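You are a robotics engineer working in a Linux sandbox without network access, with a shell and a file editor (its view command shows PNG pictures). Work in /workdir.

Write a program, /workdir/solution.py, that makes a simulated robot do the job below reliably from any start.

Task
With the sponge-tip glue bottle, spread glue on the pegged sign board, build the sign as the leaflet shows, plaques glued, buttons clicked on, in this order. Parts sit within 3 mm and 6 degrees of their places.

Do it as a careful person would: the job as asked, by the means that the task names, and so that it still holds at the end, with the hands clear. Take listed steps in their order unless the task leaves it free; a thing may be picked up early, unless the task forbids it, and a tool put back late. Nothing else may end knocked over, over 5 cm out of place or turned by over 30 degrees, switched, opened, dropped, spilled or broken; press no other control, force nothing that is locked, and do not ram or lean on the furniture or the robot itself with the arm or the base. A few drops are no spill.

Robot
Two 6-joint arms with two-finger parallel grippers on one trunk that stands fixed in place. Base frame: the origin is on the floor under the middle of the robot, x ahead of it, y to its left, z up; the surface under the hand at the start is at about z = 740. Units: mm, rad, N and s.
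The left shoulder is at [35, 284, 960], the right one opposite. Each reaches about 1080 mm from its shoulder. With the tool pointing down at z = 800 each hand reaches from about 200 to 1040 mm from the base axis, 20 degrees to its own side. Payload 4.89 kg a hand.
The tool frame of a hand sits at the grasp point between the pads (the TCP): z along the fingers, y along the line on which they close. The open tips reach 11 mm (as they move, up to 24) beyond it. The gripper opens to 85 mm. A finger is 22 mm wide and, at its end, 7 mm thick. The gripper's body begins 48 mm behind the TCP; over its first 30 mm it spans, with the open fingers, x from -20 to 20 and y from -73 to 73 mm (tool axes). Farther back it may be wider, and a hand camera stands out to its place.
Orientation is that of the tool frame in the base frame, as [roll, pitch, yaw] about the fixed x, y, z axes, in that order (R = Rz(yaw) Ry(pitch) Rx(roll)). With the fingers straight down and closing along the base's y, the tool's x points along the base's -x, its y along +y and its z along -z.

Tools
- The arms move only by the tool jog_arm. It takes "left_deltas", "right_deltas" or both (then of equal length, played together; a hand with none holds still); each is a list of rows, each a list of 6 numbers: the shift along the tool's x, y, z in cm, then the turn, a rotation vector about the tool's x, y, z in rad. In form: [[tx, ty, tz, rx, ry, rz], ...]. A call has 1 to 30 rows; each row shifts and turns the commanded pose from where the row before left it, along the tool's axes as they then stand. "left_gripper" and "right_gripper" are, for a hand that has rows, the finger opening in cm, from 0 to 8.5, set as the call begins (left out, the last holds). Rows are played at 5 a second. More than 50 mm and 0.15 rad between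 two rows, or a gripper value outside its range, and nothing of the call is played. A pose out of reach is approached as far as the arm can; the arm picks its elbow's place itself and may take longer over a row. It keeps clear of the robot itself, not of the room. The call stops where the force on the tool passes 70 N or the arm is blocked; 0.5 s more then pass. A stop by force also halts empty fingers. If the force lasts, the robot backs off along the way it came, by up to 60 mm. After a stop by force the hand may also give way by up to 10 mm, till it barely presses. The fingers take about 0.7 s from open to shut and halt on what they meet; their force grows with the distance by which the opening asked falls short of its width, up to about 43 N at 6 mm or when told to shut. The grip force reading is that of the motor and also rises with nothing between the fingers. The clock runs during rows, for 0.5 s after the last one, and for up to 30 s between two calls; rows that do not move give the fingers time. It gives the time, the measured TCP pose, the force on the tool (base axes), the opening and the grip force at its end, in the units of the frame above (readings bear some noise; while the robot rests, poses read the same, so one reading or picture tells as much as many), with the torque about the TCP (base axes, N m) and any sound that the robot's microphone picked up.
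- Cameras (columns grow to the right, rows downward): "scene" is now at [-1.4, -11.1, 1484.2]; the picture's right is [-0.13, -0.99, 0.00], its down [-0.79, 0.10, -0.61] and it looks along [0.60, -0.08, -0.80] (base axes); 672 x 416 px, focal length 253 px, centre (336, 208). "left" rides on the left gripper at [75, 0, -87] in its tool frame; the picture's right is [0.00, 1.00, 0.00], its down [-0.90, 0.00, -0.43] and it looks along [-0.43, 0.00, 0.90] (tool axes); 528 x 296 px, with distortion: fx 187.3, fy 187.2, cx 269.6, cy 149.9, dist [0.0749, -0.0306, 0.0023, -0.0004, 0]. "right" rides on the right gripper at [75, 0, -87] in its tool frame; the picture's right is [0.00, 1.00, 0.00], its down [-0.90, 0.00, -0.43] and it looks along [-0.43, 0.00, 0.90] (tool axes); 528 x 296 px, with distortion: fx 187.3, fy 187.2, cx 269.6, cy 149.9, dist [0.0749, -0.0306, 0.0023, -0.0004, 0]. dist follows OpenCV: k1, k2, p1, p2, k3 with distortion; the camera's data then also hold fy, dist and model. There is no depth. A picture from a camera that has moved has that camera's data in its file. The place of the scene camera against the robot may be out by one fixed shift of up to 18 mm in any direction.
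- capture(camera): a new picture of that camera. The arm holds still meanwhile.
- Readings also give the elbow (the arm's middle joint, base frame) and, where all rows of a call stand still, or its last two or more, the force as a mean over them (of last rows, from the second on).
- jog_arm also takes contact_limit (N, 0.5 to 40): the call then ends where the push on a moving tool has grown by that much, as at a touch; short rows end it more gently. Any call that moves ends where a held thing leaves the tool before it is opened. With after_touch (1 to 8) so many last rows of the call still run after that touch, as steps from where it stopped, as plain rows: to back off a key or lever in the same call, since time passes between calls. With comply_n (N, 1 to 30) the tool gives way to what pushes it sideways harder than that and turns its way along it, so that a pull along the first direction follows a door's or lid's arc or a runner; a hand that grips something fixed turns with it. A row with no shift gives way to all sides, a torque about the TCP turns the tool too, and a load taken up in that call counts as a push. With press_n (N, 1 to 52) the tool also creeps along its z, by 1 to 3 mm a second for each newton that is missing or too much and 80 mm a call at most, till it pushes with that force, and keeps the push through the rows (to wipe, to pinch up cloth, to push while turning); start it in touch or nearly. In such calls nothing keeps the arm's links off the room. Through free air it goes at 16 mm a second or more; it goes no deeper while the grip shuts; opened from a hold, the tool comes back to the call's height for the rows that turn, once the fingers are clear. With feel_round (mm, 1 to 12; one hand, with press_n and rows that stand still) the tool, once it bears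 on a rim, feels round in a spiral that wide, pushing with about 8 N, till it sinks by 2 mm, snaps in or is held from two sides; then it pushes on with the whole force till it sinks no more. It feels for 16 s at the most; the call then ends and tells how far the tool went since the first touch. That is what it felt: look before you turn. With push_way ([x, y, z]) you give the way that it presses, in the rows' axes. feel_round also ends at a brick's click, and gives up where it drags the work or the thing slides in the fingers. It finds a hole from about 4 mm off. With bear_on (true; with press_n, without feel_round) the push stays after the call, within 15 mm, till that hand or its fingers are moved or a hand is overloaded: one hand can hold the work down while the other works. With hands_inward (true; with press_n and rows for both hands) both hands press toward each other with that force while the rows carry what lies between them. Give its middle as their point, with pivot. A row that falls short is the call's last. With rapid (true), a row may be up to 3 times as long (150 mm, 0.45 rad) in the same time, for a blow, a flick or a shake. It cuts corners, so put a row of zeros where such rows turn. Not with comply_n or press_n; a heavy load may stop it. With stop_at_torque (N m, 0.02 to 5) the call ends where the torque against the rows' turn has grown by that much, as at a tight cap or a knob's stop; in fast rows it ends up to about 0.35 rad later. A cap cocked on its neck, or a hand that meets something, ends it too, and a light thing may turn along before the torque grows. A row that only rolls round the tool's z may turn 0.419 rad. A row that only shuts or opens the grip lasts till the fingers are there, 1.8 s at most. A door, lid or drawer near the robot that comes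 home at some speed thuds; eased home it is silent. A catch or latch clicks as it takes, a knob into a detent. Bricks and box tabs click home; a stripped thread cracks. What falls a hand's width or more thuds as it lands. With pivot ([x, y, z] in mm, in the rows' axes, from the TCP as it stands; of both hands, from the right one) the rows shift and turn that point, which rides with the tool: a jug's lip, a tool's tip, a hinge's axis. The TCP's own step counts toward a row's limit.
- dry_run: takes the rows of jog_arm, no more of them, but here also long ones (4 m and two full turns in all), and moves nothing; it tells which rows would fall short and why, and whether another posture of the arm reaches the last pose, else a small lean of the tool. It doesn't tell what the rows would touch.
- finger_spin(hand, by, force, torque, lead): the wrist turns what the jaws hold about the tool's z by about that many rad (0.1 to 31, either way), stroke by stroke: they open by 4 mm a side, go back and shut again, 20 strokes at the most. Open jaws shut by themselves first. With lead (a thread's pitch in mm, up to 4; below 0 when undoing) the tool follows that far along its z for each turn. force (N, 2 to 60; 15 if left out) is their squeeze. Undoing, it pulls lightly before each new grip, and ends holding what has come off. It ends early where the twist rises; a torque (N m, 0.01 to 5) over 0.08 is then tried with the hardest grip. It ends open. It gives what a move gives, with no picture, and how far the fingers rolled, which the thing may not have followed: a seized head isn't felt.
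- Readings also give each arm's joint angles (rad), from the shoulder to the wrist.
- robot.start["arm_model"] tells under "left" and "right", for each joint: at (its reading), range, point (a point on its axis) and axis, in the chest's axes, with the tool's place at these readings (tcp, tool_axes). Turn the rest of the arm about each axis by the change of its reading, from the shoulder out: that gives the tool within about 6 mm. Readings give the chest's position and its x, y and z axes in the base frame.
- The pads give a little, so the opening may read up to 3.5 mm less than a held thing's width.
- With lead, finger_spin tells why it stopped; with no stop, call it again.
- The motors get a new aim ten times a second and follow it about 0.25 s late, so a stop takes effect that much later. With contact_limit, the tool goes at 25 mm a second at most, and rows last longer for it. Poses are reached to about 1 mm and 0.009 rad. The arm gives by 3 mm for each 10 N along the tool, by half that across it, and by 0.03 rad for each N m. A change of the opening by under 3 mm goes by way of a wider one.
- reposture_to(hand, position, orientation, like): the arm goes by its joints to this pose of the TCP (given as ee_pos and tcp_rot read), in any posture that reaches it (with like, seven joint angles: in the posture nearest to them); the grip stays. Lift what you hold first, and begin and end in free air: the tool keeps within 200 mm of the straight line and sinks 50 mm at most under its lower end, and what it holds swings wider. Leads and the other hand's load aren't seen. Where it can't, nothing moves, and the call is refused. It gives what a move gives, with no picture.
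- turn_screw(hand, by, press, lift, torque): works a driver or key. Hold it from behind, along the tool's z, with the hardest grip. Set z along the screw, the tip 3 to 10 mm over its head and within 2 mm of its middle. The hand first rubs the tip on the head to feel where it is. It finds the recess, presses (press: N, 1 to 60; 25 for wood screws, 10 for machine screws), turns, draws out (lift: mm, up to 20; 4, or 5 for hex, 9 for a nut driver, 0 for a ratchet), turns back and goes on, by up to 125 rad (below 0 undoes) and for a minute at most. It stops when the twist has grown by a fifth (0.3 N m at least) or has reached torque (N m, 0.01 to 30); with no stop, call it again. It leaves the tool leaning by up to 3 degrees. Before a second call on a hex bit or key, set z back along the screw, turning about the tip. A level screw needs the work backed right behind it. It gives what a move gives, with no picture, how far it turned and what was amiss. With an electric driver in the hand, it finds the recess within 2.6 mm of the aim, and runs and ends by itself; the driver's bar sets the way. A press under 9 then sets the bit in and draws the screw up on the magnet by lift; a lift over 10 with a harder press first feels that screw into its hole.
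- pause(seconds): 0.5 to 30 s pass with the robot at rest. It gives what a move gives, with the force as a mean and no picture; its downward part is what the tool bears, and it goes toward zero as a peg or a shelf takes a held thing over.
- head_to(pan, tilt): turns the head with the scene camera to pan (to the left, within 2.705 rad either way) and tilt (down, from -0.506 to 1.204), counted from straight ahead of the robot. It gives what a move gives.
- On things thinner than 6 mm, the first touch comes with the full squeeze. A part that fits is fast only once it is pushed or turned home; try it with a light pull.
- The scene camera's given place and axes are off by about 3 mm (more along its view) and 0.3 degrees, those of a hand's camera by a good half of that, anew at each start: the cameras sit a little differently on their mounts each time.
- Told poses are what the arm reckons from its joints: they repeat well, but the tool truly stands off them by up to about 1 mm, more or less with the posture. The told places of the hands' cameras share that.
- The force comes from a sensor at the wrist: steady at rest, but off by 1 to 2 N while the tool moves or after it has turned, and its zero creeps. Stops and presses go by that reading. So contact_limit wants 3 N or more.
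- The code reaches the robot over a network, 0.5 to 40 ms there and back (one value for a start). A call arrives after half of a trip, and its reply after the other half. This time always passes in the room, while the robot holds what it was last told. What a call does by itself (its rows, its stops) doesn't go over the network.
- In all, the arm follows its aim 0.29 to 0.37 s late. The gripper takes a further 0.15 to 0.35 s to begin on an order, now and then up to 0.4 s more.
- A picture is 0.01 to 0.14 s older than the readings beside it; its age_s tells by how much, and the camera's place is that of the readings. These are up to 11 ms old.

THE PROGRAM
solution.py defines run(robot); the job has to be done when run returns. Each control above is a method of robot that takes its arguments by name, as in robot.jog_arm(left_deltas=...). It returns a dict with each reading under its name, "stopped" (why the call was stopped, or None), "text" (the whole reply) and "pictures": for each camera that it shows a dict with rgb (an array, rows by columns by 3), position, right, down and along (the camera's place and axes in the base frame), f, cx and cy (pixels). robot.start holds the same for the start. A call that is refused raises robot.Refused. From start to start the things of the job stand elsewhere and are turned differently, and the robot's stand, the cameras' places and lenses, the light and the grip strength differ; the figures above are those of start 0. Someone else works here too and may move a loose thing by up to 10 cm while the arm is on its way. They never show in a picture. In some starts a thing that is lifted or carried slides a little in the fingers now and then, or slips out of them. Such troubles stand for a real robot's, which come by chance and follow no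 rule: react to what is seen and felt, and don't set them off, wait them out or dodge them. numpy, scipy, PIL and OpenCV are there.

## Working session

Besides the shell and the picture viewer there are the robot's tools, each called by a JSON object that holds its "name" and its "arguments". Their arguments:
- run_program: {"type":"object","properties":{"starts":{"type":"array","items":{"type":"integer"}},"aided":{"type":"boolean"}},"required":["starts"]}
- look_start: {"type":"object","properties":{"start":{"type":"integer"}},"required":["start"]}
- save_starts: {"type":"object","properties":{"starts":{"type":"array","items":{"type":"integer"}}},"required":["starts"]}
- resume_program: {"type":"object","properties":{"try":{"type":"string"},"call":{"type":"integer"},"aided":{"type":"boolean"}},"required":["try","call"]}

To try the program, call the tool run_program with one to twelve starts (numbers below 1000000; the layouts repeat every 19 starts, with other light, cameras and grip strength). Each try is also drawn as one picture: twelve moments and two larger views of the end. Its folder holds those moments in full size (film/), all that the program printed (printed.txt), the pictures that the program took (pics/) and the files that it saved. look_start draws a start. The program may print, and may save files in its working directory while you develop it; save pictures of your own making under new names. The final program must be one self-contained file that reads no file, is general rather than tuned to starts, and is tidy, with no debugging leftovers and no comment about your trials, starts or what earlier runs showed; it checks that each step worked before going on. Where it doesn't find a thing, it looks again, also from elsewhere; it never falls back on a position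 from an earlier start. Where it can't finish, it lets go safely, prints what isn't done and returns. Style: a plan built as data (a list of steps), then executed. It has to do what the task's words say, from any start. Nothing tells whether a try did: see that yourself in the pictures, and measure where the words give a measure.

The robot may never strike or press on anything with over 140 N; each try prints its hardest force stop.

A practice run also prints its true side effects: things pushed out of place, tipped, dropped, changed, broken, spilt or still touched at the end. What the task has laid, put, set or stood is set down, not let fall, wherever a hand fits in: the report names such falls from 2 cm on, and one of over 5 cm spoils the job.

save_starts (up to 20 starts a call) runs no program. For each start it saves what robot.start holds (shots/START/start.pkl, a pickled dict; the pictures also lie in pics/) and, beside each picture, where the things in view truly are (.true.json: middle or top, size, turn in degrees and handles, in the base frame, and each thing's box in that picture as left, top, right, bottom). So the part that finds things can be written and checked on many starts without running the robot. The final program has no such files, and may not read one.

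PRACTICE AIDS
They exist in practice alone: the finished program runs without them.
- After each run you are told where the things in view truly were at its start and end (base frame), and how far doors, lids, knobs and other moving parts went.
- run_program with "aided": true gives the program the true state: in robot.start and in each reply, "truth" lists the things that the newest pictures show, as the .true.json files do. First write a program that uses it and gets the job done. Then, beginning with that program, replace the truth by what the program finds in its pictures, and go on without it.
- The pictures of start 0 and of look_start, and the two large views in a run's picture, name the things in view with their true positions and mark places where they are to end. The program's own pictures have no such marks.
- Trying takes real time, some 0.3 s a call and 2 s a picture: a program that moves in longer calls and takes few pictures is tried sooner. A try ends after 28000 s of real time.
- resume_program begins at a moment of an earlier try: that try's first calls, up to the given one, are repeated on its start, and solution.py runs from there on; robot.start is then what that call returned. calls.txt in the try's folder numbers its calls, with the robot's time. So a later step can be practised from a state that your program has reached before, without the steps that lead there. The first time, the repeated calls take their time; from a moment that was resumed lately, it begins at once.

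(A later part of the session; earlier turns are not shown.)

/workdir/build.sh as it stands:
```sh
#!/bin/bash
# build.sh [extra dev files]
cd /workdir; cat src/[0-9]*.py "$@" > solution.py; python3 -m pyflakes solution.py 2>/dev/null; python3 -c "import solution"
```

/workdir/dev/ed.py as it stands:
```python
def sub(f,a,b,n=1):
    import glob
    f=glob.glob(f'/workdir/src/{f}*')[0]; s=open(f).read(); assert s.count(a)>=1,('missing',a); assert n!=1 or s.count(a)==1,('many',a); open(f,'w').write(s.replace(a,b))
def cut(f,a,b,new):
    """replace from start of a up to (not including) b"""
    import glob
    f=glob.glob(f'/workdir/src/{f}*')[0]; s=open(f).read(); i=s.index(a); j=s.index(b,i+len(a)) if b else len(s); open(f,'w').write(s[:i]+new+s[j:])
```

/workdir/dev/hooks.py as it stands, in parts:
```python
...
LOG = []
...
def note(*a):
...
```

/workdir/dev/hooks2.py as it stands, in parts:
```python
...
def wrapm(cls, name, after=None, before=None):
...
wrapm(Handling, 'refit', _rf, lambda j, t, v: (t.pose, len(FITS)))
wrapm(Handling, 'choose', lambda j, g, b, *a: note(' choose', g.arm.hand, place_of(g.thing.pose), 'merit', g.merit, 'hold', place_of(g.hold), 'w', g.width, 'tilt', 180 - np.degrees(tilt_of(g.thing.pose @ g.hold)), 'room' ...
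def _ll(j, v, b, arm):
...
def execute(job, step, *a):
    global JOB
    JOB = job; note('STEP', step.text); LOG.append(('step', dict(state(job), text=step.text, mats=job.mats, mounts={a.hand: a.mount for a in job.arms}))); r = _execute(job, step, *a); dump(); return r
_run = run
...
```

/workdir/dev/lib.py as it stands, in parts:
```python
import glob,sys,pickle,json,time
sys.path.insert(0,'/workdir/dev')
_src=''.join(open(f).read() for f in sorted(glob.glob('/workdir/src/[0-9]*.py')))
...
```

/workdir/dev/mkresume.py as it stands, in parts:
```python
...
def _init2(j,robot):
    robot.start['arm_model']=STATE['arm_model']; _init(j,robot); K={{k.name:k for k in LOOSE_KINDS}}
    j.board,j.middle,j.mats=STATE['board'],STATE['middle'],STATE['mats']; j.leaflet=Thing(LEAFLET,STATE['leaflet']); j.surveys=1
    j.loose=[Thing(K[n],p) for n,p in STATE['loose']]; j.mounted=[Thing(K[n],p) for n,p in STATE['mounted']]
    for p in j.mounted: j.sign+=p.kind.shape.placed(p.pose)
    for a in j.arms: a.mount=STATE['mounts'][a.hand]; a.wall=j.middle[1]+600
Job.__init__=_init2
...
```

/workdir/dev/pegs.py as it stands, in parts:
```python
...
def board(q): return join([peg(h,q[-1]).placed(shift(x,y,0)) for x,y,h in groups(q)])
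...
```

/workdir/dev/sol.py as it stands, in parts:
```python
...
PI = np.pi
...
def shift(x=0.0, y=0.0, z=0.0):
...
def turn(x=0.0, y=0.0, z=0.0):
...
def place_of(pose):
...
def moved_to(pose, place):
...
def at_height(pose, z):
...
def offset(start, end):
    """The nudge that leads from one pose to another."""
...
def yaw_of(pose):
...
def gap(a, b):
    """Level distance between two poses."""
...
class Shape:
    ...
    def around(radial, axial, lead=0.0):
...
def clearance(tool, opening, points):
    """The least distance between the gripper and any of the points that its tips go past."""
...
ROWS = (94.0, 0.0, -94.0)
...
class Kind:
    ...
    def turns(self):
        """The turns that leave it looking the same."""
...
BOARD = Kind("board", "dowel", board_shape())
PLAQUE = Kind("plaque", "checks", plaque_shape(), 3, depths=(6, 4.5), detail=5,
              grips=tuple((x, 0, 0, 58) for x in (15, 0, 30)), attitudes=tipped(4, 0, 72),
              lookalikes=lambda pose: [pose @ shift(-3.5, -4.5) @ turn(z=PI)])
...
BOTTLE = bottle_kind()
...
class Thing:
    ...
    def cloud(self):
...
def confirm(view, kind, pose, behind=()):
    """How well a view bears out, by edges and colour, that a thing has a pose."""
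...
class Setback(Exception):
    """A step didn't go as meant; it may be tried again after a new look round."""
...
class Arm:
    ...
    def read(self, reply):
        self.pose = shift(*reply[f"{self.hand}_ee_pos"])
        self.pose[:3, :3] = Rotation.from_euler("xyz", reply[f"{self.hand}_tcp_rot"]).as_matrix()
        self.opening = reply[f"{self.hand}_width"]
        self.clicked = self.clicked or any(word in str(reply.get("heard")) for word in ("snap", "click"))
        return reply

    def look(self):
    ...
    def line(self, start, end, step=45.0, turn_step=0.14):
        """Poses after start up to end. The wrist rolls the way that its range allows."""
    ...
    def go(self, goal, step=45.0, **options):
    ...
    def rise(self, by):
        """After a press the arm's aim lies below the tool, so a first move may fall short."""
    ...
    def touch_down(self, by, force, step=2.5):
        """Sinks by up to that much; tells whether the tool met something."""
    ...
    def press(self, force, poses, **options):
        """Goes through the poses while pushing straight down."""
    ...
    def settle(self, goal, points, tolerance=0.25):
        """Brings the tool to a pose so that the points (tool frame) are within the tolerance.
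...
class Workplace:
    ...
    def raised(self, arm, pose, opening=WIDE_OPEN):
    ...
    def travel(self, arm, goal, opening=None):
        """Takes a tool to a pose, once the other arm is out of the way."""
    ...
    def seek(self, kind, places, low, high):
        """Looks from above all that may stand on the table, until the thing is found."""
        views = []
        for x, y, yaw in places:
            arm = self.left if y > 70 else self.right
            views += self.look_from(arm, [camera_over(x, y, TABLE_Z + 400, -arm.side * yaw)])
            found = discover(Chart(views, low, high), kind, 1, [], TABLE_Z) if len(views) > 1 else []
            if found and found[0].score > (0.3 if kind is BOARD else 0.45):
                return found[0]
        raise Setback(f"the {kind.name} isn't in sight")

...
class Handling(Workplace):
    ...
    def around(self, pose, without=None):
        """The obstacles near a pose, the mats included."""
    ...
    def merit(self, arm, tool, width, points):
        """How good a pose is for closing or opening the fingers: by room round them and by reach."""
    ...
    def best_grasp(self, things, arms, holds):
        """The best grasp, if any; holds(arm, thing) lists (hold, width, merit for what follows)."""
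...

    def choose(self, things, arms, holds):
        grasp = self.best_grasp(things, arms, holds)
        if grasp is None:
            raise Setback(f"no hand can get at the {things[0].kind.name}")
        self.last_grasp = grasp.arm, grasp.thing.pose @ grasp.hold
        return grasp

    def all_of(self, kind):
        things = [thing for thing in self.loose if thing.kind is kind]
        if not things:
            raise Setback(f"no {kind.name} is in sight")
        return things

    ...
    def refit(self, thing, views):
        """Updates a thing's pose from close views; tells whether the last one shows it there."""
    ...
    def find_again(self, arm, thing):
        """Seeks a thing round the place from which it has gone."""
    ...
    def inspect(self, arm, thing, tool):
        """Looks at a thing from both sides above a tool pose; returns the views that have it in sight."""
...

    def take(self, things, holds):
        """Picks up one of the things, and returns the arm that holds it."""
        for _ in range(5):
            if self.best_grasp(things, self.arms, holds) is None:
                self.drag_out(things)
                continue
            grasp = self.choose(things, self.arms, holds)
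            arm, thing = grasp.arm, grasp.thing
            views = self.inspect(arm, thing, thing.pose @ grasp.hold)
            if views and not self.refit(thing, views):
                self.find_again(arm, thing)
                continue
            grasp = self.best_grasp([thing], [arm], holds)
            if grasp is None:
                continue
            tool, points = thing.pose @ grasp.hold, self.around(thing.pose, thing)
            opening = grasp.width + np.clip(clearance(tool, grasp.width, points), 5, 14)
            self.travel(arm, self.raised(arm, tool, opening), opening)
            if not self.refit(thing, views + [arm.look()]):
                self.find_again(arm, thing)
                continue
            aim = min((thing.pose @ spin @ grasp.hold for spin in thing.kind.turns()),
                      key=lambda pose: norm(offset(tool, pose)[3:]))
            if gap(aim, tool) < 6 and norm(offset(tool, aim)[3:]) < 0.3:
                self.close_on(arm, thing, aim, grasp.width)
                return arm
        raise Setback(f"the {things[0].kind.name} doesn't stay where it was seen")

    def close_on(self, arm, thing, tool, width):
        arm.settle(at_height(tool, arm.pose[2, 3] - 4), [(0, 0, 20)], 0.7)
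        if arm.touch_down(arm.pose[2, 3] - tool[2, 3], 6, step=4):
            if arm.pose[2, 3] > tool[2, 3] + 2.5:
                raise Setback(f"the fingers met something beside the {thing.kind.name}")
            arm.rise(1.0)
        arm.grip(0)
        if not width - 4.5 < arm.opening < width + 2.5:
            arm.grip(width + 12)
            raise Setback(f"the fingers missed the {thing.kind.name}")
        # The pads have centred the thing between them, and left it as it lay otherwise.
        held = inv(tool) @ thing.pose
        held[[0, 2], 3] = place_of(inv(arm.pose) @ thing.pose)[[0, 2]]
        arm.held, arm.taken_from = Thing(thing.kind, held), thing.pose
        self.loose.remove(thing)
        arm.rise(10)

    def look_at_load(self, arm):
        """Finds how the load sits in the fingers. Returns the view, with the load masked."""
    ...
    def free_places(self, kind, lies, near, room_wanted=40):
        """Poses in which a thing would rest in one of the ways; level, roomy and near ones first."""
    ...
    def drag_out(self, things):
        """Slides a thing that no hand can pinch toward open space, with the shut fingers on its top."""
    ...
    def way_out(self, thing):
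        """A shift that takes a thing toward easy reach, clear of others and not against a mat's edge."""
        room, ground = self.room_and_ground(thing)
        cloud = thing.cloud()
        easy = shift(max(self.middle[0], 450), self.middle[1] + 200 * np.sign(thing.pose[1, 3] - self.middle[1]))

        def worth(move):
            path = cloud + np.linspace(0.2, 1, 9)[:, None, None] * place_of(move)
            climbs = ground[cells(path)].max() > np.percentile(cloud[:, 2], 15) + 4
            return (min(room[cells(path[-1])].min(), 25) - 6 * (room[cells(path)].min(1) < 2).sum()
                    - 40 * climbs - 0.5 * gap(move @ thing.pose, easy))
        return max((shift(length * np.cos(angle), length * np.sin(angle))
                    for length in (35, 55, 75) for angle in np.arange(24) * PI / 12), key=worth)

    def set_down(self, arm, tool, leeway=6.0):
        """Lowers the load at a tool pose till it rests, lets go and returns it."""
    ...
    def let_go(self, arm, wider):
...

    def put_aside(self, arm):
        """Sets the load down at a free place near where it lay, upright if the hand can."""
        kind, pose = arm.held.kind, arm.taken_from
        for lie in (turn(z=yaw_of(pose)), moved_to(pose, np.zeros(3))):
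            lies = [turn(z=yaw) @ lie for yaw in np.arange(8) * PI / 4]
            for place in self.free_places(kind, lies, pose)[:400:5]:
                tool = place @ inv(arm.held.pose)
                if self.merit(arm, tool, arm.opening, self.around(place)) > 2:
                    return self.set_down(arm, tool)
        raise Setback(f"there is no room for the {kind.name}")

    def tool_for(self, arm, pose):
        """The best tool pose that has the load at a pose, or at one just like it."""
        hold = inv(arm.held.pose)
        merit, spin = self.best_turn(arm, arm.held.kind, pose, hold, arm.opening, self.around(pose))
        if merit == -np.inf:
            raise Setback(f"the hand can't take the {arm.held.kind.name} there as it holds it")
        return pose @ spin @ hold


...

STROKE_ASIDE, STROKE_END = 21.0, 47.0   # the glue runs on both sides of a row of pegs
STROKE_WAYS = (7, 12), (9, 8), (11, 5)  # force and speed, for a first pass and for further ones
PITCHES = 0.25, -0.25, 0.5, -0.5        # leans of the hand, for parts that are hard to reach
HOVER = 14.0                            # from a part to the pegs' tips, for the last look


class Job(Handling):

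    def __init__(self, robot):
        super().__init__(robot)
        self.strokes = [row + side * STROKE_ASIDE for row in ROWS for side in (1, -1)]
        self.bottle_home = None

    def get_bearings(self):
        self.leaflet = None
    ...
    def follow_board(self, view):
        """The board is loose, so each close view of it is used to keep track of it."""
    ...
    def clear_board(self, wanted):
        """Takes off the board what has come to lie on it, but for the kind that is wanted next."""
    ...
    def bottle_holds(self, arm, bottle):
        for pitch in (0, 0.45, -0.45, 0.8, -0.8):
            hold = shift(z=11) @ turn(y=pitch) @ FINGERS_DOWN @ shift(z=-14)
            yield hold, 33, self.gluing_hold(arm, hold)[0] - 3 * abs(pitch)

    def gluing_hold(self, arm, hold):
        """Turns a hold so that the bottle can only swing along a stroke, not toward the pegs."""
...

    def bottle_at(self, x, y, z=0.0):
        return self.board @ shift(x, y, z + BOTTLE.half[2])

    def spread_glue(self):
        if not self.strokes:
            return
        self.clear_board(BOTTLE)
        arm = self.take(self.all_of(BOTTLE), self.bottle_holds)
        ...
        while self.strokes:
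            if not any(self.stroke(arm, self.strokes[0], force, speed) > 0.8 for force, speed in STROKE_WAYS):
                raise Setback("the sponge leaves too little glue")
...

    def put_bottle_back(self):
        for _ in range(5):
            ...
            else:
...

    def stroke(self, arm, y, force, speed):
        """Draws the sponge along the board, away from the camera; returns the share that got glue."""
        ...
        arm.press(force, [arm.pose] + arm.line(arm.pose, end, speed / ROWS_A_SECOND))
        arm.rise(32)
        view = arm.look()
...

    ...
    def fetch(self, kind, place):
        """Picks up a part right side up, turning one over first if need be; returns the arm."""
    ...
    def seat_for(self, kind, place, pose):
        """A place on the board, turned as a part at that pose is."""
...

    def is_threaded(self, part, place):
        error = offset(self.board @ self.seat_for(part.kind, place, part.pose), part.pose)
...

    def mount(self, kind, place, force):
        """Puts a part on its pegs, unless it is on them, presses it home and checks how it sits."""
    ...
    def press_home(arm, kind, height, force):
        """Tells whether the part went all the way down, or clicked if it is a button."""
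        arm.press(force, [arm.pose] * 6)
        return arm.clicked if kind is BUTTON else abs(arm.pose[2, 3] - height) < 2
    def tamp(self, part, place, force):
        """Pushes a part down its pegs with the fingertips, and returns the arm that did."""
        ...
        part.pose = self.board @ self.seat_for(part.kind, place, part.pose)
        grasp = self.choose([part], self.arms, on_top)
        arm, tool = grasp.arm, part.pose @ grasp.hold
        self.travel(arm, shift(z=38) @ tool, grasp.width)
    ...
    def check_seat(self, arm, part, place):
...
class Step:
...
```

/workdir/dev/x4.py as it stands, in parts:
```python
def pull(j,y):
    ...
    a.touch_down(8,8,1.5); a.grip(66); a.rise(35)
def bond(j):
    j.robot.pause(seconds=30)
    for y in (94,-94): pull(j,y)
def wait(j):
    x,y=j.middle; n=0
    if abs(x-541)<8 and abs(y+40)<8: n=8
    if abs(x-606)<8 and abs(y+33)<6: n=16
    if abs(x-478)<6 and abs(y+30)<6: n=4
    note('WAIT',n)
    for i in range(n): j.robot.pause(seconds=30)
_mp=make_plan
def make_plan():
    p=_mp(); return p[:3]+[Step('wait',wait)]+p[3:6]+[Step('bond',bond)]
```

```bash
cd /workdir && cat > /tmp/e.py <<'E'
import sys; sys.path.insert(0,'/workdir/dev')
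from ed import *
sub('70','found[0].score > (0.3 if kind is BOARD else 0.45):','found[0].score > 0.47:')
sub('60','''        self.opening = reply[f"{self.hand}_width"]
''','''        self.opening, self.time = reply[f"{self.hand}_width"], reply["t"]
''')
cut('80','    def take(self','    def close_on','''    def take(self, things, holds):
        """Picks up one of the things in a hold that suits what follows; returns the arm.

        If none lies so that it can be, one is first carried or dragged to a better place.
        """
        def any_holds(arm, thing):
            return [(hold, width, max(later, -5)) for hold, width, later in holds(arm, thing)]

        for _ in range(6):
            grasp = self.best_grasp(things, self.arms, holds)
            makeshift = None if grasp else self.best_grasp(things, self.arms, any_holds)
            if grasp and self.pick_up(grasp, holds):
                return grasp.arm
            if makeshift and self.pick_up(makeshift, any_holds):
                things = [self.put_aside(makeshift.arm, holds)]
            if not grasp and not makeshift:
                self.drag_out(things)
        raise Setback(f"the {things[0].kind.name} can't be picked up")

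    def pick_up(self, grasp, holds):
        """Goes for a grasp, looking on the way; tells whether the thing was there to be taken."""
        arm, thing = grasp.arm, grasp.thing
        self.last_grasp = arm, thing.pose @ grasp.hold
        views = self.inspect(arm, thing, thing.pose @ grasp.hold)
        if views and not self.refit(thing, views):
            self.find_again(arm, thing)
            return False
        grasp = self.best_grasp([thing], [arm], holds)
        if grasp is None:
            return False
        tool, points = thing.pose @ grasp.hold, self.around(thing.pose, thing)
        opening = grasp.width + np.clip(clearance(tool, grasp.width, points), 5, 14)
        self.last_grasp = arm, tool
        self.travel(arm, self.raised(arm, tool, opening), opening)
        if not self.refit(thing, views + [arm.look()]):
            self.find_again(arm, thing)
            return False
        aim = min((thing.pose @ spin @ grasp.hold for spin in thing.kind.turns()),
                  key=lambda pose: norm(offset(tool, pose)[3:]))
        if gap(aim, tool) > 6 or norm(offset(tool, aim)[3:]) > 0.3:
            return False
        self.close_on(arm, thing, aim, grasp.width)
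        return True

''')
cut('80','    def choose(self','    def all_of','')
cut('80','    def put_aside(self','    def tool_for','''    def put_aside(self, arm, holds=None):
        """Sets the load down at a free place, upright if it can, and where the holds can get at it."""
        kind, pose = arm.held.kind, arm.taken_from
        for lie in (turn(z=yaw_of(pose)), moved_to(pose, np.zeros(3))):
            lies = [turn(z=yaw) @ lie for yaw in np.arange(8) * PI / 4]
            for place in self.free_places(kind, lies, self.easy_place(pose) if holds else pose)[:700:7]:
                tool = place @ inv(arm.held.pose)
                if self.merit(arm, tool, arm.opening, self.around(place)) > 1.5 and (
                        not holds or self.best_grasp([Thing(kind, place)], self.arms, holds)):
                    return self.set_down(arm, tool)
        raise Setback(f"there is no room for the {kind.name}")

    def easy_place(self, pose):
        """A place in easy reach of the hands, on that pose's side of the board."""
        x, y = self.middle
        return shift(max(x, 450), y + 230 * np.sign(pose[1, 3] - y))

''')
cut('80','        cloud = thing.cloud()\n        easy =','\n        def worth','''        cloud, easy = thing.cloud(), self.easy_place(thing.pose)
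''')
sub('90','''        grasp = self.choose([part], self.arms, on_top)
''','''        grasp = self.best_grasp([part], self.arms, on_top)
        if grasp is None:
            raise Setback(f"no hand can press the {part.kind.name}")
''')
sub('90','for pitch in (0, 0.45, -0.45, 0.8, -0.8):','for pitch in (0, 0.45, -0.45, 0.8, -0.8, 1.25, -1.25, 1.57, -1.57, 2.0, -2.0):')
sub('90','STROKE_WAYS = (7, 12), (9, 8), (11, 5)  # force and speed, for a first pass and for further ones','STROKE_LEANS = (0.04, 0.07, -0.05)     # of the bottle, for a first pass and for further ones')
sub('90','self.strokes[0], force, speed) > 0.8 for force, speed in STROKE_WAYS','self.strokes[0], lean) > 0.8 for lean in STROKE_LEANS')
cut('90','    def stroke(self','        arm.rise(32)','''    def stroke(self, arm, y, lean):
        """Draws the sponge along the board, away from the camera; returns the share that got glue."""
        hold = self.gluing_hold(arm, inv(arm.held.pose))[1]
        way = np.sign(hold[0, 0])
        start = self.bottle_at(way * STROKE_END, y, -way * lean)
        self.travel(arm, shift(z=32) @ start @ hold)
        self.follow_board(self.look_at_load(arm))
        seen = inv(arm.held.pose)
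        hold = turn(z=np.arctan2(*seen[:2, 1]) - np.arctan2(*hold[:2, 1])) @ seen
        arm.settle(shift(z=22) @ start @ hold, [place_of(arm.held.pose)], 0.7)
        if not arm.touch_down(34, 3, step=3.5):
            raise Setback("the sponge didn't meet the board")
        arm.held.pose = inv(arm.pose) @ at_height(arm.pose @ arm.held.pose, start[2, 3])
        end = shift(*(-2 * way * STROKE_END * self.board[:3, 0])) @ arm.pose
        arm.press(6, [arm.pose] + arm.line(arm.pose, end, 5))
''')
cut('90','    def bottle_at(self','    def spread_glue','''    def bottle_at(self, x, y, lean=0.0):
        """The bottle's pose with its sponge at a place on the board."""
        return self.board @ shift(x, y) @ turn(y=lean) @ shift(z=BOTTLE.half[2])

''')
E
python3 /tmp/e.py; python3 - <<'E'
s=open('/workdir/dev/hooks2.py').read()
s=s.replace("wrapm(Handling, 'choose', lambda j, g, b, *a: note(","wrapm(Handling, 'best_grasp', lambda j, g, b, *a: g and note(")
s+="\nfor _n in ('drag_out','put_aside','find_again'): wrapm(Handling,_n,None,lambda j,*a,_n=_n: note(' DO',_n))\nfor _n in ('tip_over','tamp'): wrapm(Job,_n,None,lambda j,*a,_n=_n: note(' DO',_n))\n"
open('/workdir/dev/hooks2.py','w').write(s)
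s=open('/workdir/dev/x4.py').read()
s=s[:s.index('def bond')]+'''def bond(j):
    for y in (94,0,-94): pull(j,y)
GT={}
def _gt(j,r,b,v,y): GT[94*round(y/94)]=max(a.time for a in j.arms)
wrapm(Job,'glue_share',_gt)
def which(j):
    x,y=j.middle
    return 5 if abs(x-541)<8 and abs(y+40)<8 else 1 if abs(x-606)<8 and abs(y+33)<6 else 3 if abs(x-491)<4 and abs(y+40)<5 else 0
_th=Job.thread
def thread(j,arm,place):
    row=round(place[1,3]); age={5:{94:164,0:194,-94:224},1:{94:254,0:284,-94:320}}.get(which(j),{}).get(row,0)
    while arm.time<GT[row]+age-.5: arm.read(j.robot.pause(seconds=min(30,GT[row]+age-arm.time)))
    return _th(j,arm,place)
Job.thread=thread
_ph=Job.press_home
def press_home(a,kind,height,force):
    r=_ph(a,kind,height,force)
    if a.held and which(JOB) in (0,1):
        z=a.pose[2,3]; out=[]
        for k in range(7):
            a.go(shift(z=2)@a.pose); q=a.read(a.robot.pause(seconds=.5)); out.append((float(round(a.pose[2,3]-z,1)),round(q[a.hand+'_ft_force'][2],1)))
            if a.pose[2,3]>z+3: break
        a.look(); note('NOW',out,[(t['centre'][2],t['tilt']) for t in LOG[-1][1]['truth'] if 'pegged' in t['name']]); a.touch_down(8,8); a.press(14,[a.pose]*6)
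    return r
Job.press_home=staticmethod(press_home)
def again(j):
    if which(j)==3:
        for i in range(9): j.robot.pause(seconds=30)
        j.strokes=[115,73,21,-21,-73,-115]; j.spread_glue(); j.put_bottle_back()
_mp=make_plan
def make_plan():
    p=_mp(); return p[:3]+[Step('again',again)]+p[3:6]+[Step('bond',bond)]
'''
open('/workdir/dev/x4.py','w').write(s)
E
./build.sh dev/hooks.py dev/hooks2.py dev/x4.py
```

```text
(no output)
```

{"name": "run_program", "arguments": {"starts": [1,2,3,5,9], "aided": true}}

```text
start 1: the program ran to its end; ended at 565 s after 277 calls; force stops 0; side effects: none; picture: runs/018_start1/film.png
truly, at the start (base frame, mm): sponge-tip glue bottle middle [613.0, -201.0, 795.0], turned 12.0 degrees; pegged sign board middle [606.0, -33.0, 761.0], turned -88.0 degrees; gingham plaque middle [749.0, 270.0, 749.0], turned 13.0 degrees; drilled red h letter middle [503.0, 130.0, 752.0], turned 34.0 degrees; drilled red o letter middle [678.0, 190.0, 752.0], turned -100.0 degrees; gingham plaque middle [609.0, 393.0, 749.0], turned -79.0 degrees; drilled green h letter middle [761.0, 116.0, 746.0], turned 38.0 degrees; drilled green o letter middle [591.0, 267.0, 752.0], turned 151.0 degrees; gingham plaque middle [488.0, 247.0, 750.0], turned 113.0 degrees; drilled red h letter middle [670.0, 115.0, 752.0], turned -90.0 degrees; drilled red o letter middle [591.0, 121.0, 752.0], turned -63.0 degrees; long frame rail middle [596.0, -355.0, 756.0], turned -90.0 degrees; short frame rail middle [629.0, -502.0, 750.0], turned -63.0 degrees; gold snowflake middle [573.0, -294.0, 751.0], turned 173.0 degrees; long frame rail middle [596.0, -405.0, 756.0], turned -90.0 degrees; short frame rail middle [494.0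, -148.0, 750.0], turned -177.0 degrees
truly, at the end (base frame, mm): sponge-tip glue bottle middle [627.0, -201.0, 795.0], turned 13.0 degrees; pegged sign board middle [607.0, -32.0, 761.0], turned -88.0 degrees; gingham plaque middle [606.0, -32.0, 758.0], turned -88.0 degrees; drilled red h letter middle [503.0, 130.0, 752.0], turned 34.0 degrees; drilled red o letter middle [678.0, 190.0, 752.0], turned -100.0 degrees; gingham plaque middle [512.0, -37.0, 758.0], turned -88.0 degrees; drilled green h letter middle [761.0, 116.0, 746.0], turned 38.0 degrees; drilled green o letter middle [591.0, 267.0, 752.0], turned 151.0 degrees; gingham plaque middle [700.0, -28.0, 758.0], turned 92.0 degrees; drilled red h letter middle [670.0, 115.0, 752.0], turned -90.0 degrees; drilled red o letter middle [591.0, 121.0, 752.0], turned -63.0 degrees; long frame rail middle [596.0, -355.0, 756.0], turned -90.0 degrees; short frame rail middle [629.0, -502.0, 750.0], turned -63.0 degrees; gold snowflake middle [573.0, -294.0, 751.0], turned 173.0 degrees; long frame rail middle [596.0, -405.0, 756.0], turned -90.0 degrees; short frame rail middle [494.0, -148.0, 750.0], turned -177.0 degrees
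The sign is built.
setbacks 0

start 2: the program ran to its end; ended at 390 s after 263 calls; force stops 0; side effects: none; picture: runs/018_start2/film.png
truly, at the start (base frame, mm): sponge-tip glue bottle middle [317.0, -243.0, 789.0], turned -127.0 degrees; pegged sign board middle [478.0, -30.0, 761.0], turned -89.0 degrees; gingham plaque middle [576.0, 302.0, 750.0], turned -89.0 degrees; drilled red h letter middle [342.0, 111.0, 752.0], turned 54.0 degrees; drilled red o letter middle [442.0, 200.0, 752.0], turned 170.0 degrees; gingham plaque middle [485.0, 345.0, 750.0], turned -90.0 degrees; drilled green h letter middle [347.0, 198.0, 752.0], turned 53.0 degrees; drilled green o letter middle [719.0, 230.0, 746.0], turned -131.0 degrees; gingham plaque middle [351.0, 356.0, 750.0], turned 140.0 degrees; drilled red h letter middle [598.0, 192.0, 752.0], turned 70.0 degrees; drilled red o letter middle [455.0, 121.0, 752.0], turned -172.0 degrees; long frame rail middle [659.0, -392.0, 756.0], turned -89.0 degrees; short frame rail middle [437.0, -309.0, 756.0], turned 1.0 degrees; gold snowflake middle [451.0, -176.0, 751.0], turned -115.0 degrees; long frame rail middle [491.0, -483.0, 753.0], turned -67.0 degrees; short frame rail middle [601.0, -307.0, 756.0], turned 1.0 degrees
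truly, at the end (base frame, mm): sponge-tip glue bottle middle [316.0, -243.0, 789.0], turned -125.0 degrees; pegged sign board middle [478.0, -28.0, 761.0], turned -89.0 degrees; gingham plaque middle [479.0, -28.0, 758.0], turned 91.0 degrees; drilled red h letter middle [342.0, 111.0, 752.0], turned 54.0 degrees; drilled red o letter middle [442.0, 200.0, 752.0], turned 170.0 degrees; gingham plaque middle [573.0, -27.0, 758.0], turned 91.0 degrees; drilled green h letter middle [347.0, 198.0, 752.0], turned 53.0 degrees; drilled green o letter middle [719.0, 230.0, 746.0], turned -131.0 degrees; gingham plaque middle [385.0, -29.0, 758.0], turned 91.0 degrees; drilled red h letter middle [598.0, 192.0, 752.0], turned 70.0 degrees; drilled red o letter middle [455.0, 121.0, 752.0], turned -172.0 degrees; long frame rail middle [659.0, -392.0, 756.0], turned -89.0 degrees; short frame rail middle [437.0, -309.0, 756.0], turned 1.0 degrees; gold snowflake middle [451.0, -176.0, 751.0], turned -115.0 degrees; long frame rail middle [491.0, -483.0, 753.0], turned -67.0 degrees; short frame rail middle [601.0, -307.0, 756.0], turned 1.0 degrees
The sign is built.
setbacks 0

start 3: the program ran to its end; ended at 732 s after 302 calls; force stops 0; side effects: none; picture: runs/018_start3/film.png
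truly, at the start (base frame, mm): sponge-tip glue bottle middle [675.0, -207.0, 789.0], turned 156.0 degrees; pegged sign board middle [491.0, -40.0, 761.0], turned -90.0 degrees; gingham plaque middle [600.0, 370.0, 750.0], turned -22.0 degrees; drilled red h letter middle [416.0, 102.0, 752.0], turned -14.0 degrees; drilled red o letter middle [564.0, 189.0, 752.0], turned 158.0 degrees; gingham plaque middle [491.0, 303.0, 750.0], turned -93.0 degrees; drilled green h letter middle [322.0, 147.0, 749.0], turned -104.0 degrees; drilled green o letter middle [641.0, 135.0, 751.0], turned -149.0 degrees; gingham plaque middle [370.0, 310.0, 750.0], turned -10.0 degrees; drilled red h letter middle [766.0, 218.0, 746.0], turned 100.0 degrees; drilled red o letter middle [521.0, 86.0, 752.0], turned 95.0 degrees; long frame rail middle [607.0, -350.0, 756.0], turned 92.0 degrees; short frame rail middle [367.0, -292.0, 756.0], turned -83.0 degrees; gold snowflake middle [548.0, -282.0, 751.0], turned -179.0 degrees; long frame rail middle [486.0, -469.0, 754.0], turned -112.0 degrees; short frame rail middle [604.0, -209.0, 756.0], turned -94.0 degrees
truly, at the end (base frame, mm): sponge-tip glue bottle middle [690.0, -207.0, 789.0], turned 154.0 degrees; pegged sign board middle [491.0, -40.0, 761.0], turned -90.0 degrees; gingham plaque middle [397.0, -40.0, 758.0], turned -90.0 degrees; drilled red h letter middle [416.0, 102.0, 752.0], turned -14.0 degrees; drilled red o letter middle [564.0, 189.0, 752.0], turned 158.0 degrees; gingham plaque middle [585.0, -40.0, 758.0], turned 90.0 degrees; drilled green h letter middle [322.0, 147.0, 749.0], turned -104.0 degrees; drilled green o letter middle [641.0, 135.0, 751.0], turned -149.0 degrees; gingham plaque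 middle [491.0, -40.0, 758.0], turned -90.0 degrees; drilled red h letter middle [766.0, 218.0, 746.0], turned 100.0 degrees; drilled red o letter middle [521.0, 86.0, 752.0], turned 95.0 degrees; long frame rail middle [607.0, -350.0, 756.0], turned 92.0 degrees; short frame rail middle [367.0, -292.0, 756.0], turned -83.0 degrees; gold snowflake middle [548.0, -282.0, 751.0], turned -179.0 degrees; long frame rail middle [486.0, -469.0, 754.0], turned -112.0 degrees; short frame rail middle [604.0, -209.0, 756.0], turned -94.0 degrees
The sign is built.
setbacks 0

start 5: the program ran to its end; ended at 459 s after 237 calls; force stops 0; side effects: none; picture: runs/018_start5/film.png
truly, at the start (base frame, mm): sponge-tip glue bottle middle [479.0, -189.0, 795.0], turned 123.0 degrees; pegged sign board middle [541.0, -40.0, 761.0], turned -90.0 degrees; gingham plaque middle [557.0, 115.0, 750.0], turned -8.0 degrees; drilled red h letter middle [431.0, 75.0, 751.0], turned 90.0 degrees; drilled red o letter middle [602.0, 220.0, 752.0], turned -180.0 degrees; gingham plaque middle [603.0, 382.0, 749.0], turned -143.0 degrees; drilled green h letter middle [465.0, 206.0, 752.0], turned 115.0 degrees; drilled green o letter middle [796.0, 237.0, 746.0], turned 141.0 degrees; gingham plaque middle [426.0, 328.0, 750.0], turned 148.0 degrees; drilled red h letter middle [748.0, 336.0, 746.0], turned -65.0 degrees; drilled red o letter middle [664.0, 115.0, 752.0], turned 39.0 degrees; long frame rail middle [546.0, -355.0, 756.0], turned -90.0 degrees; short frame rail middle [486.0, -514.0, 750.0], turned 93.0 degrees; gold snowflake middle [398.0, -161.0, 751.0], turned 65.0 degrees; long frame rail middle [546.0, -405.0, 756.0], turned -90.0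 degrees; short frame rail middle [688.0, -310.0, 756.0], turned -10.0 degrees
truly, at the end (base frame, mm): sponge-tip glue bottle middle [478.0, -190.0, 795.0], turned 123.0 degrees; pegged sign board middle [541.0, -40.0, 761.0], turned -90.0 degrees; gingham plaque middle [541.0, -40.0, 758.0], turned -90.0 degrees; drilled red h letter middle [431.0, 75.0, 751.0], turned 90.0 degrees; drilled red o letter middle [602.0, 220.0, 752.0], turned -180.0 degrees; gingham plaque middle [447.0, -40.0, 759.0], turned 90.0 degrees; drilled green h letter middle [465.0, 206.0, 752.0], turned 115.0 degrees; drilled green o letter middle [796.0, 237.0, 746.0], turned 141.0 degrees; gingham plaque middle [635.0, -39.0, 758.0], turned 90.0 degrees; drilled red h letter middle [748.0, 336.0, 746.0], turned -65.0 degrees; drilled red o letter middle [664.0, 115.0, 752.0], turned 39.0 degrees; long frame rail middle [546.0, -355.0, 756.0], turned -90.0 degrees; short frame rail middle [486.0, -514.0, 750.0], turned 93.0 degrees; gold snowflake middle [398.0, -161.0, 751.0], turned 65.0 degrees; long frame rail middle [546.0, -405.0, 756.0], turned -90.0 degrees; short frame rail middle [688.0, -310.0, 756.0], turned -10.0 degrees
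The sign is built.
setbacks 0

start 9: the program ran to its end; ended at 444 s after 310 calls; force stops 0; side effects: none; picture: runs/018_start9/film.png
truly, at the start (base frame, mm): sponge-tip glue bottle middle [266.0, -185.0, 789.0], turned -146.0 degrees; pegged sign board middle [441.0, 10.0, 761.0], turned -90.0 degrees; gingham plaque middle [624.0, 359.0, 748.0], turned 169.0 degrees; drilled red h letter middle [459.0, 146.0, 752.0], turned 129.0 degrees; drilled red o letter middle [306.0, 181.0, 752.0], turned 161.0 degrees; gingham plaque middle [443.0, 439.0, 749.0], turned 103.0 degrees; drilled green h letter middle [570.0, 442.0, 749.0], turned -172.0 degrees; drilled green o letter middle [654.0, 266.0, 746.0], turned -151.0 degrees; gingham plaque middle [323.0, 448.0, 748.0], turned -28.0 degrees; drilled red h letter middle [466.0, 255.0, 752.0], turned -34.0 degrees; drilled red o letter middle [259.0, 332.0, 746.0], turned -13.0 degrees; long frame rail middle [446.0, -305.0, 756.0], turned -90.0 degrees; short frame rail middle [364.0, -255.0, 756.0], turned 0.0 degrees; gold snowflake middle [302.0, -103.0, 749.0], turned -45.0 degrees; long frame rail middle [591.0, -453.0, 750.0], turned -60.0 degrees; short frame rail middle [516.0, -187.0, 756.0], turned 151.0 degrees
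truly, at the end (base frame, mm): sponge-tip glue bottle middle [311.0, -186.0, 795.0], turned -142.0 degrees; pegged sign board middle [441.0, 11.0, 761.0], turned -90.0 degrees; gingham plaque middle [535.0, 11.0, 758.0], turned 90.0 degrees; drilled red h letter middle [459.0, 146.0, 752.0], turned 129.0 degrees; drilled red o letter middle [306.0, 181.0, 752.0], turned 161.0 degrees; gingham plaque middle [442.0, 11.0, 758.0], turned -90.0 degrees; drilled green h letter middle [570.0, 442.0, 749.0], turned -172.0 degrees; drilled green o letter middle [654.0, 266.0, 746.0], turned -151.0 degrees; gingham plaque middle [347.0, 11.0, 759.0], turned -90.0 degrees; drilled red h letter middle [466.0, 255.0, 752.0], turned -34.0 degrees; drilled red o letter middle [259.0, 332.0, 746.0], turned -13.0 degrees; long frame rail middle [446.0, -305.0, 756.0], turned -90.0 degrees; short frame rail middle [364.0, -255.0, 756.0], turned 0.0 degrees; gold snowflake middle [302.0, -103.0, 749.0], turned -45.0 degrees; long frame rail middle [591.0, -453.0, 750.0], turned -60.0 degrees; short frame rail middle [516.0, -187.0, 756.0], turned 151.0 degrees
The sign is built.
setbacks 1
```

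```bash
cd /workdir; cat > dev/sum.sh <<'E'
#!/bin/bash
for d in /workdir/runs/$1*; do echo == ${d##*_} $(grep '^ glue' $d/trace.txt | awk '{printf "%d:%s ", $3,$4}'); awk '/^STEP/{s=substr($0,6); sub("put on ","",s)} /SETBACK|TRUTH|^NOW|^ DO|Error/{print "[" s "] " $0}' $d/trace.txt | sed -e 's/; the commanded pose is now the measured one//' -e "s/'//g" | cut -c1-${2:-170}; done
E
chmod +x dev/sum.sh; dev/sum.sh 018; python3 dev/ages.py '018*'
```

```text
== start1 115:1.00 73:1.00 21:1.00 -21:1.00 -73:1.00 -115:1.00
[plaque 1 of 3] NOW [(-0.2, 8.5), (-0.3, 5.7), (-0.4, 3.9), (-0.4, -0.9), (1.3, -5.5), (2.9, -5.1), (5.4, -5.1)] [(765.0, 1)]
[plaque 2 of 3] NOW [(-0.2, 10.5), (-0.2, 5.2), (-0.1, 0.3), (1.9, -0.4), (3.8, -1.0)] [(761.0, 0)]
[plaque 3 of 3] NOW [(0.0, 10.4), (0.0, 5.0), (0.2, 0.9), (1.7, 0.1), (3.7, -0.9)] [(761.0, 0)]
== start2 115:1.00 73:1.00 21:1.00 -21:1.00 -73:1.00 -115:1.00
[plaque 1 of 3] NOW [(-0.1, 12.3), (-0.4, 5.8), (-0.2, 1.0), (1.4, -0.5), (3.2, -0.9)] [(761.0, 0)]
[plaque 2 of 3] NOW [(-0.3, 7.5), (-0.7, 2.7), (-0.6, -2.6), (0.1, -4.9), (1.9, -5.4), (4.2, -5.1)] [(766.0, 0)]
[plaque 3 of 3] NOW [(-0.6, 7.5), (-0.6, 3.8), (0.3, -0.2), (2.0, -0.3), (4.0, -0.4)] [(761.0, 0)]
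== start3 115:1.00 73:1.00 21:1.00 -21:1.00 -73:1.00 -115:1.00 115:1.00 73:1.00 21:1.00 -21:1.00 -73:1.00 -115:1.00
== start5 115:1.00 73:1.00 21:1.00 -21:1.00 -73:1.00 -115:1.00
== start9 115:1.00 73:1.00 21:1.00 -21:1.00 -73:1.00 -115:1.00
[plaque 1 of 3] SETBACK stopped in row 8 (left hand): the held thing left the tool view 42 [0.79 0.79 0.88] [thread, travel, follow, _play2, play]
[plaque 1 of 3] TRUTH surprise 43 gingham plaque [613. 355. 748.] 171.00 4
[plaque 1 of 3] NOW [(-0.1, 11.3), (-0.2, 7.8), (-0.3, 1.2), (0.5, -4.7), (2.3, -4.6), (4.4, -4.9)] [(765.0, 1)]
[plaque 2 of 3] NOW [(-0.1, 14.5), (-0.2, 3.1), (-0.2, -3.4), (0.8, -5.4), (2.6, -5.3), (4.9, -5.6)] [(766.0, 0)]
[plaque 3 of 3] NOW [(-0.3, 6.8), (-0.4, 4.3), (-0.4, -3.0), (1.4, -4.3), (3.3, -5.3)] [(763.0, 1)]
start1 94: ages [282, 270] cured 149 BOND; 0: ages [308, 296] cured 116 no; -94: ages [352, 339] cured 66 no
start2 94: ages [111, 98] cured 135 BOND; 0: ages [135, 123] cured 104 BOND; -94: ages [161, 148] cured 76 BOND
start3 94: ages [498, 486, 113, 100] cured 86 BOND; 0: ages [502, 489, 118, 105] cured 77 BOND; -94: ages [513, 499, 130, 117] cured 59 BOND
start5 94: ages [196, 183] cured 126 BOND; 0: ages [218, 206] cured 98 BOND; -94: ages [258, 243] cured 53 BOND
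start9 94: ages [165, 152] cured 138 BOND; 0: ages [195, 183] cured 101 BOND; -94: ages [223, 210] cured 69 BOND
```

```bash
cd /workdir; cat > /tmp/e.py <<'E'
import sys; sys.path.insert(0,'/workdir/dev')
from ed import *
cut('90','STROKE_ASIDE, STROKE_END','class Job','''STROKE_ASIDE, STROKE_END = 21.0, 47.0   # the glue runs on both sides of a row of pegs
STROKE_LEANS = 0.04, 0.07, -0.05        # of the bottle, for a first pass and for further ones
STALE_AFTER = 215.0                     # seconds, after which no plaque is fetched for that glue
PITCHES = 0.25, -0.25, 0.5, -0.5        # leans of the hand, for parts that are hard to reach
HOVER = 14.0                            # from a part to the pegs' tips, for the last look


''')
sub('90','''        self.strokes = [row + side * STROKE_ASIDE for row in ROWS for side in (1, -1)]
''','''        self.glued_at = dict.fromkeys(ROWS, -np.inf)    # for each row that has no plaque yet
''')
cut('90','    def spread_glue','    def put_bottle_back','''    def glue_age(self, row):
        return max(arm.time for arm in self.arms) - self.glued_at[row]

    def spread_glue(self):
        """Spreads glue wherever a plaque is still to go and the glue isn't fresh."""
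        self.clear_board(BOTTLE)
        arm = self.take(self.all_of(BOTTLE), self.bottle_holds)
        if self.bottle_home is None:
            self.bottle_home = arm.taken_from
        for row in [row for row in self.glued_at if self.glue_age(row) > 90]:
            for y in (row + STROKE_ASIDE, row - STROKE_ASIDE):
                if not any(self.stroke(arm, y, lean) > 0.8 for lean in STROKE_LEANS):
                    raise Setback("the sponge leaves too little glue")
            self.glued_at[row] = arm.time

''')
cut('90','    def mount(self','    def thread','''    def glue_on(self, kind, place, force):
        """Mounts a plaque, with new glue if the old has begun to dry."""
        row = place[1, 3]
        if self.glue_age(row) > STALE_AFTER and not self.threaded(kind, place):
            self.spread_glue()
            self.put_bottle_back()
        self.mount(kind, place, force)
        del self.glued_at[row]

    def mount(self, kind, place, force):
        """Puts a part on its pegs, unless it is on them, presses it home and checks how it sits."""
        self.clear_board(kind)
        part, home = self.threaded(kind, place), False
        if part is None:
            arm = self.fetch(kind, place)
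            home = self.press_home(arm, kind, self.thread(arm, place), force)
            if kind is PLAQUE and not any(self.sticks(arm, force) for _ in range(2)):
                self.glued_at[place[1, 3]] = -np.inf
                arm.rise(25)
                raise Setback("the glue doesn't hold the plaque")
            part = self.let_go(arm, 6)
        if not home:
            arm = self.tamp(part, place, 1.5 * force)
        self.check_seat(arm, part, place)

    def sticks(self, arm, force):
        """Tells by a light pull whether the board comes with the plaque; then presses it again."""
        start = arm.pose[2, 3]
        for _ in range(9):
            pull = -arm.go(shift(z=2) @ arm.pose)[f"{arm.hand}_ft_force"][2]
            if pull > 3.5 or arm.pose[2, 3] > start + 4:
                break
        stuck = pull > 2.8
        if not stuck:
            view = arm.look()
            lifted, at_rest = (confirm(view, BOARD, shift(z=by) @ self.board).score
                               for by in (arm.pose[2, 3] - start, 0))
            stuck = lifted > at_rest
        arm.press(force, [arm.pose] * 12)
        return stuck

''')
cut('90','    def is_threaded(self','    def glue_on','''    def threaded(self, kind, place):
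        """The loose part, if any, that already is on the pegs of a place."""
        for part in self.all_of(kind):
            error = offset(self.board @ self.seat_for(kind, place, part.pose), part.pose)
            if norm(error[:2]) < 2.5 and norm(error[3:]) < (0.15 if kind.folds else 0.4):
                return part
        return None

''')
sub('90','arm.press(force, [arm.pose] * 6)','arm.press(force, [arm.pose] * (18 if kind is PLAQUE else 6))')
E
python3 /tmp/e.py; echo "wrapm(Job,'sticks',lambda j,r,b,*a: note(' sticks',r))" >> dev/hooks2.py; sed -i "s/for a in j.arms: a.mount=STATE\['mounts'\]\[a.hand\]; a.wall=j.middle\[1\]+600/for a in j.arms: a.mount=STATE['mounts'][a.hand]\n    j.left.wall=j.middle[1]+600; j.glued_at=STATE.get('glued_at',j.glued_at); j.bottle_home=STATE.get('bottle_home')/" dev/mkresume.py; sed -i "s/text=step.text, mats=job.mats,/text=step.text, glued_at=dict(job.glued_at), bottle_home=job.bottle_home, mats=job.mats,/" dev/hooks2.py; ./build.sh dev/hooks.py dev/hooks2.py
```

```text
(no output)
```

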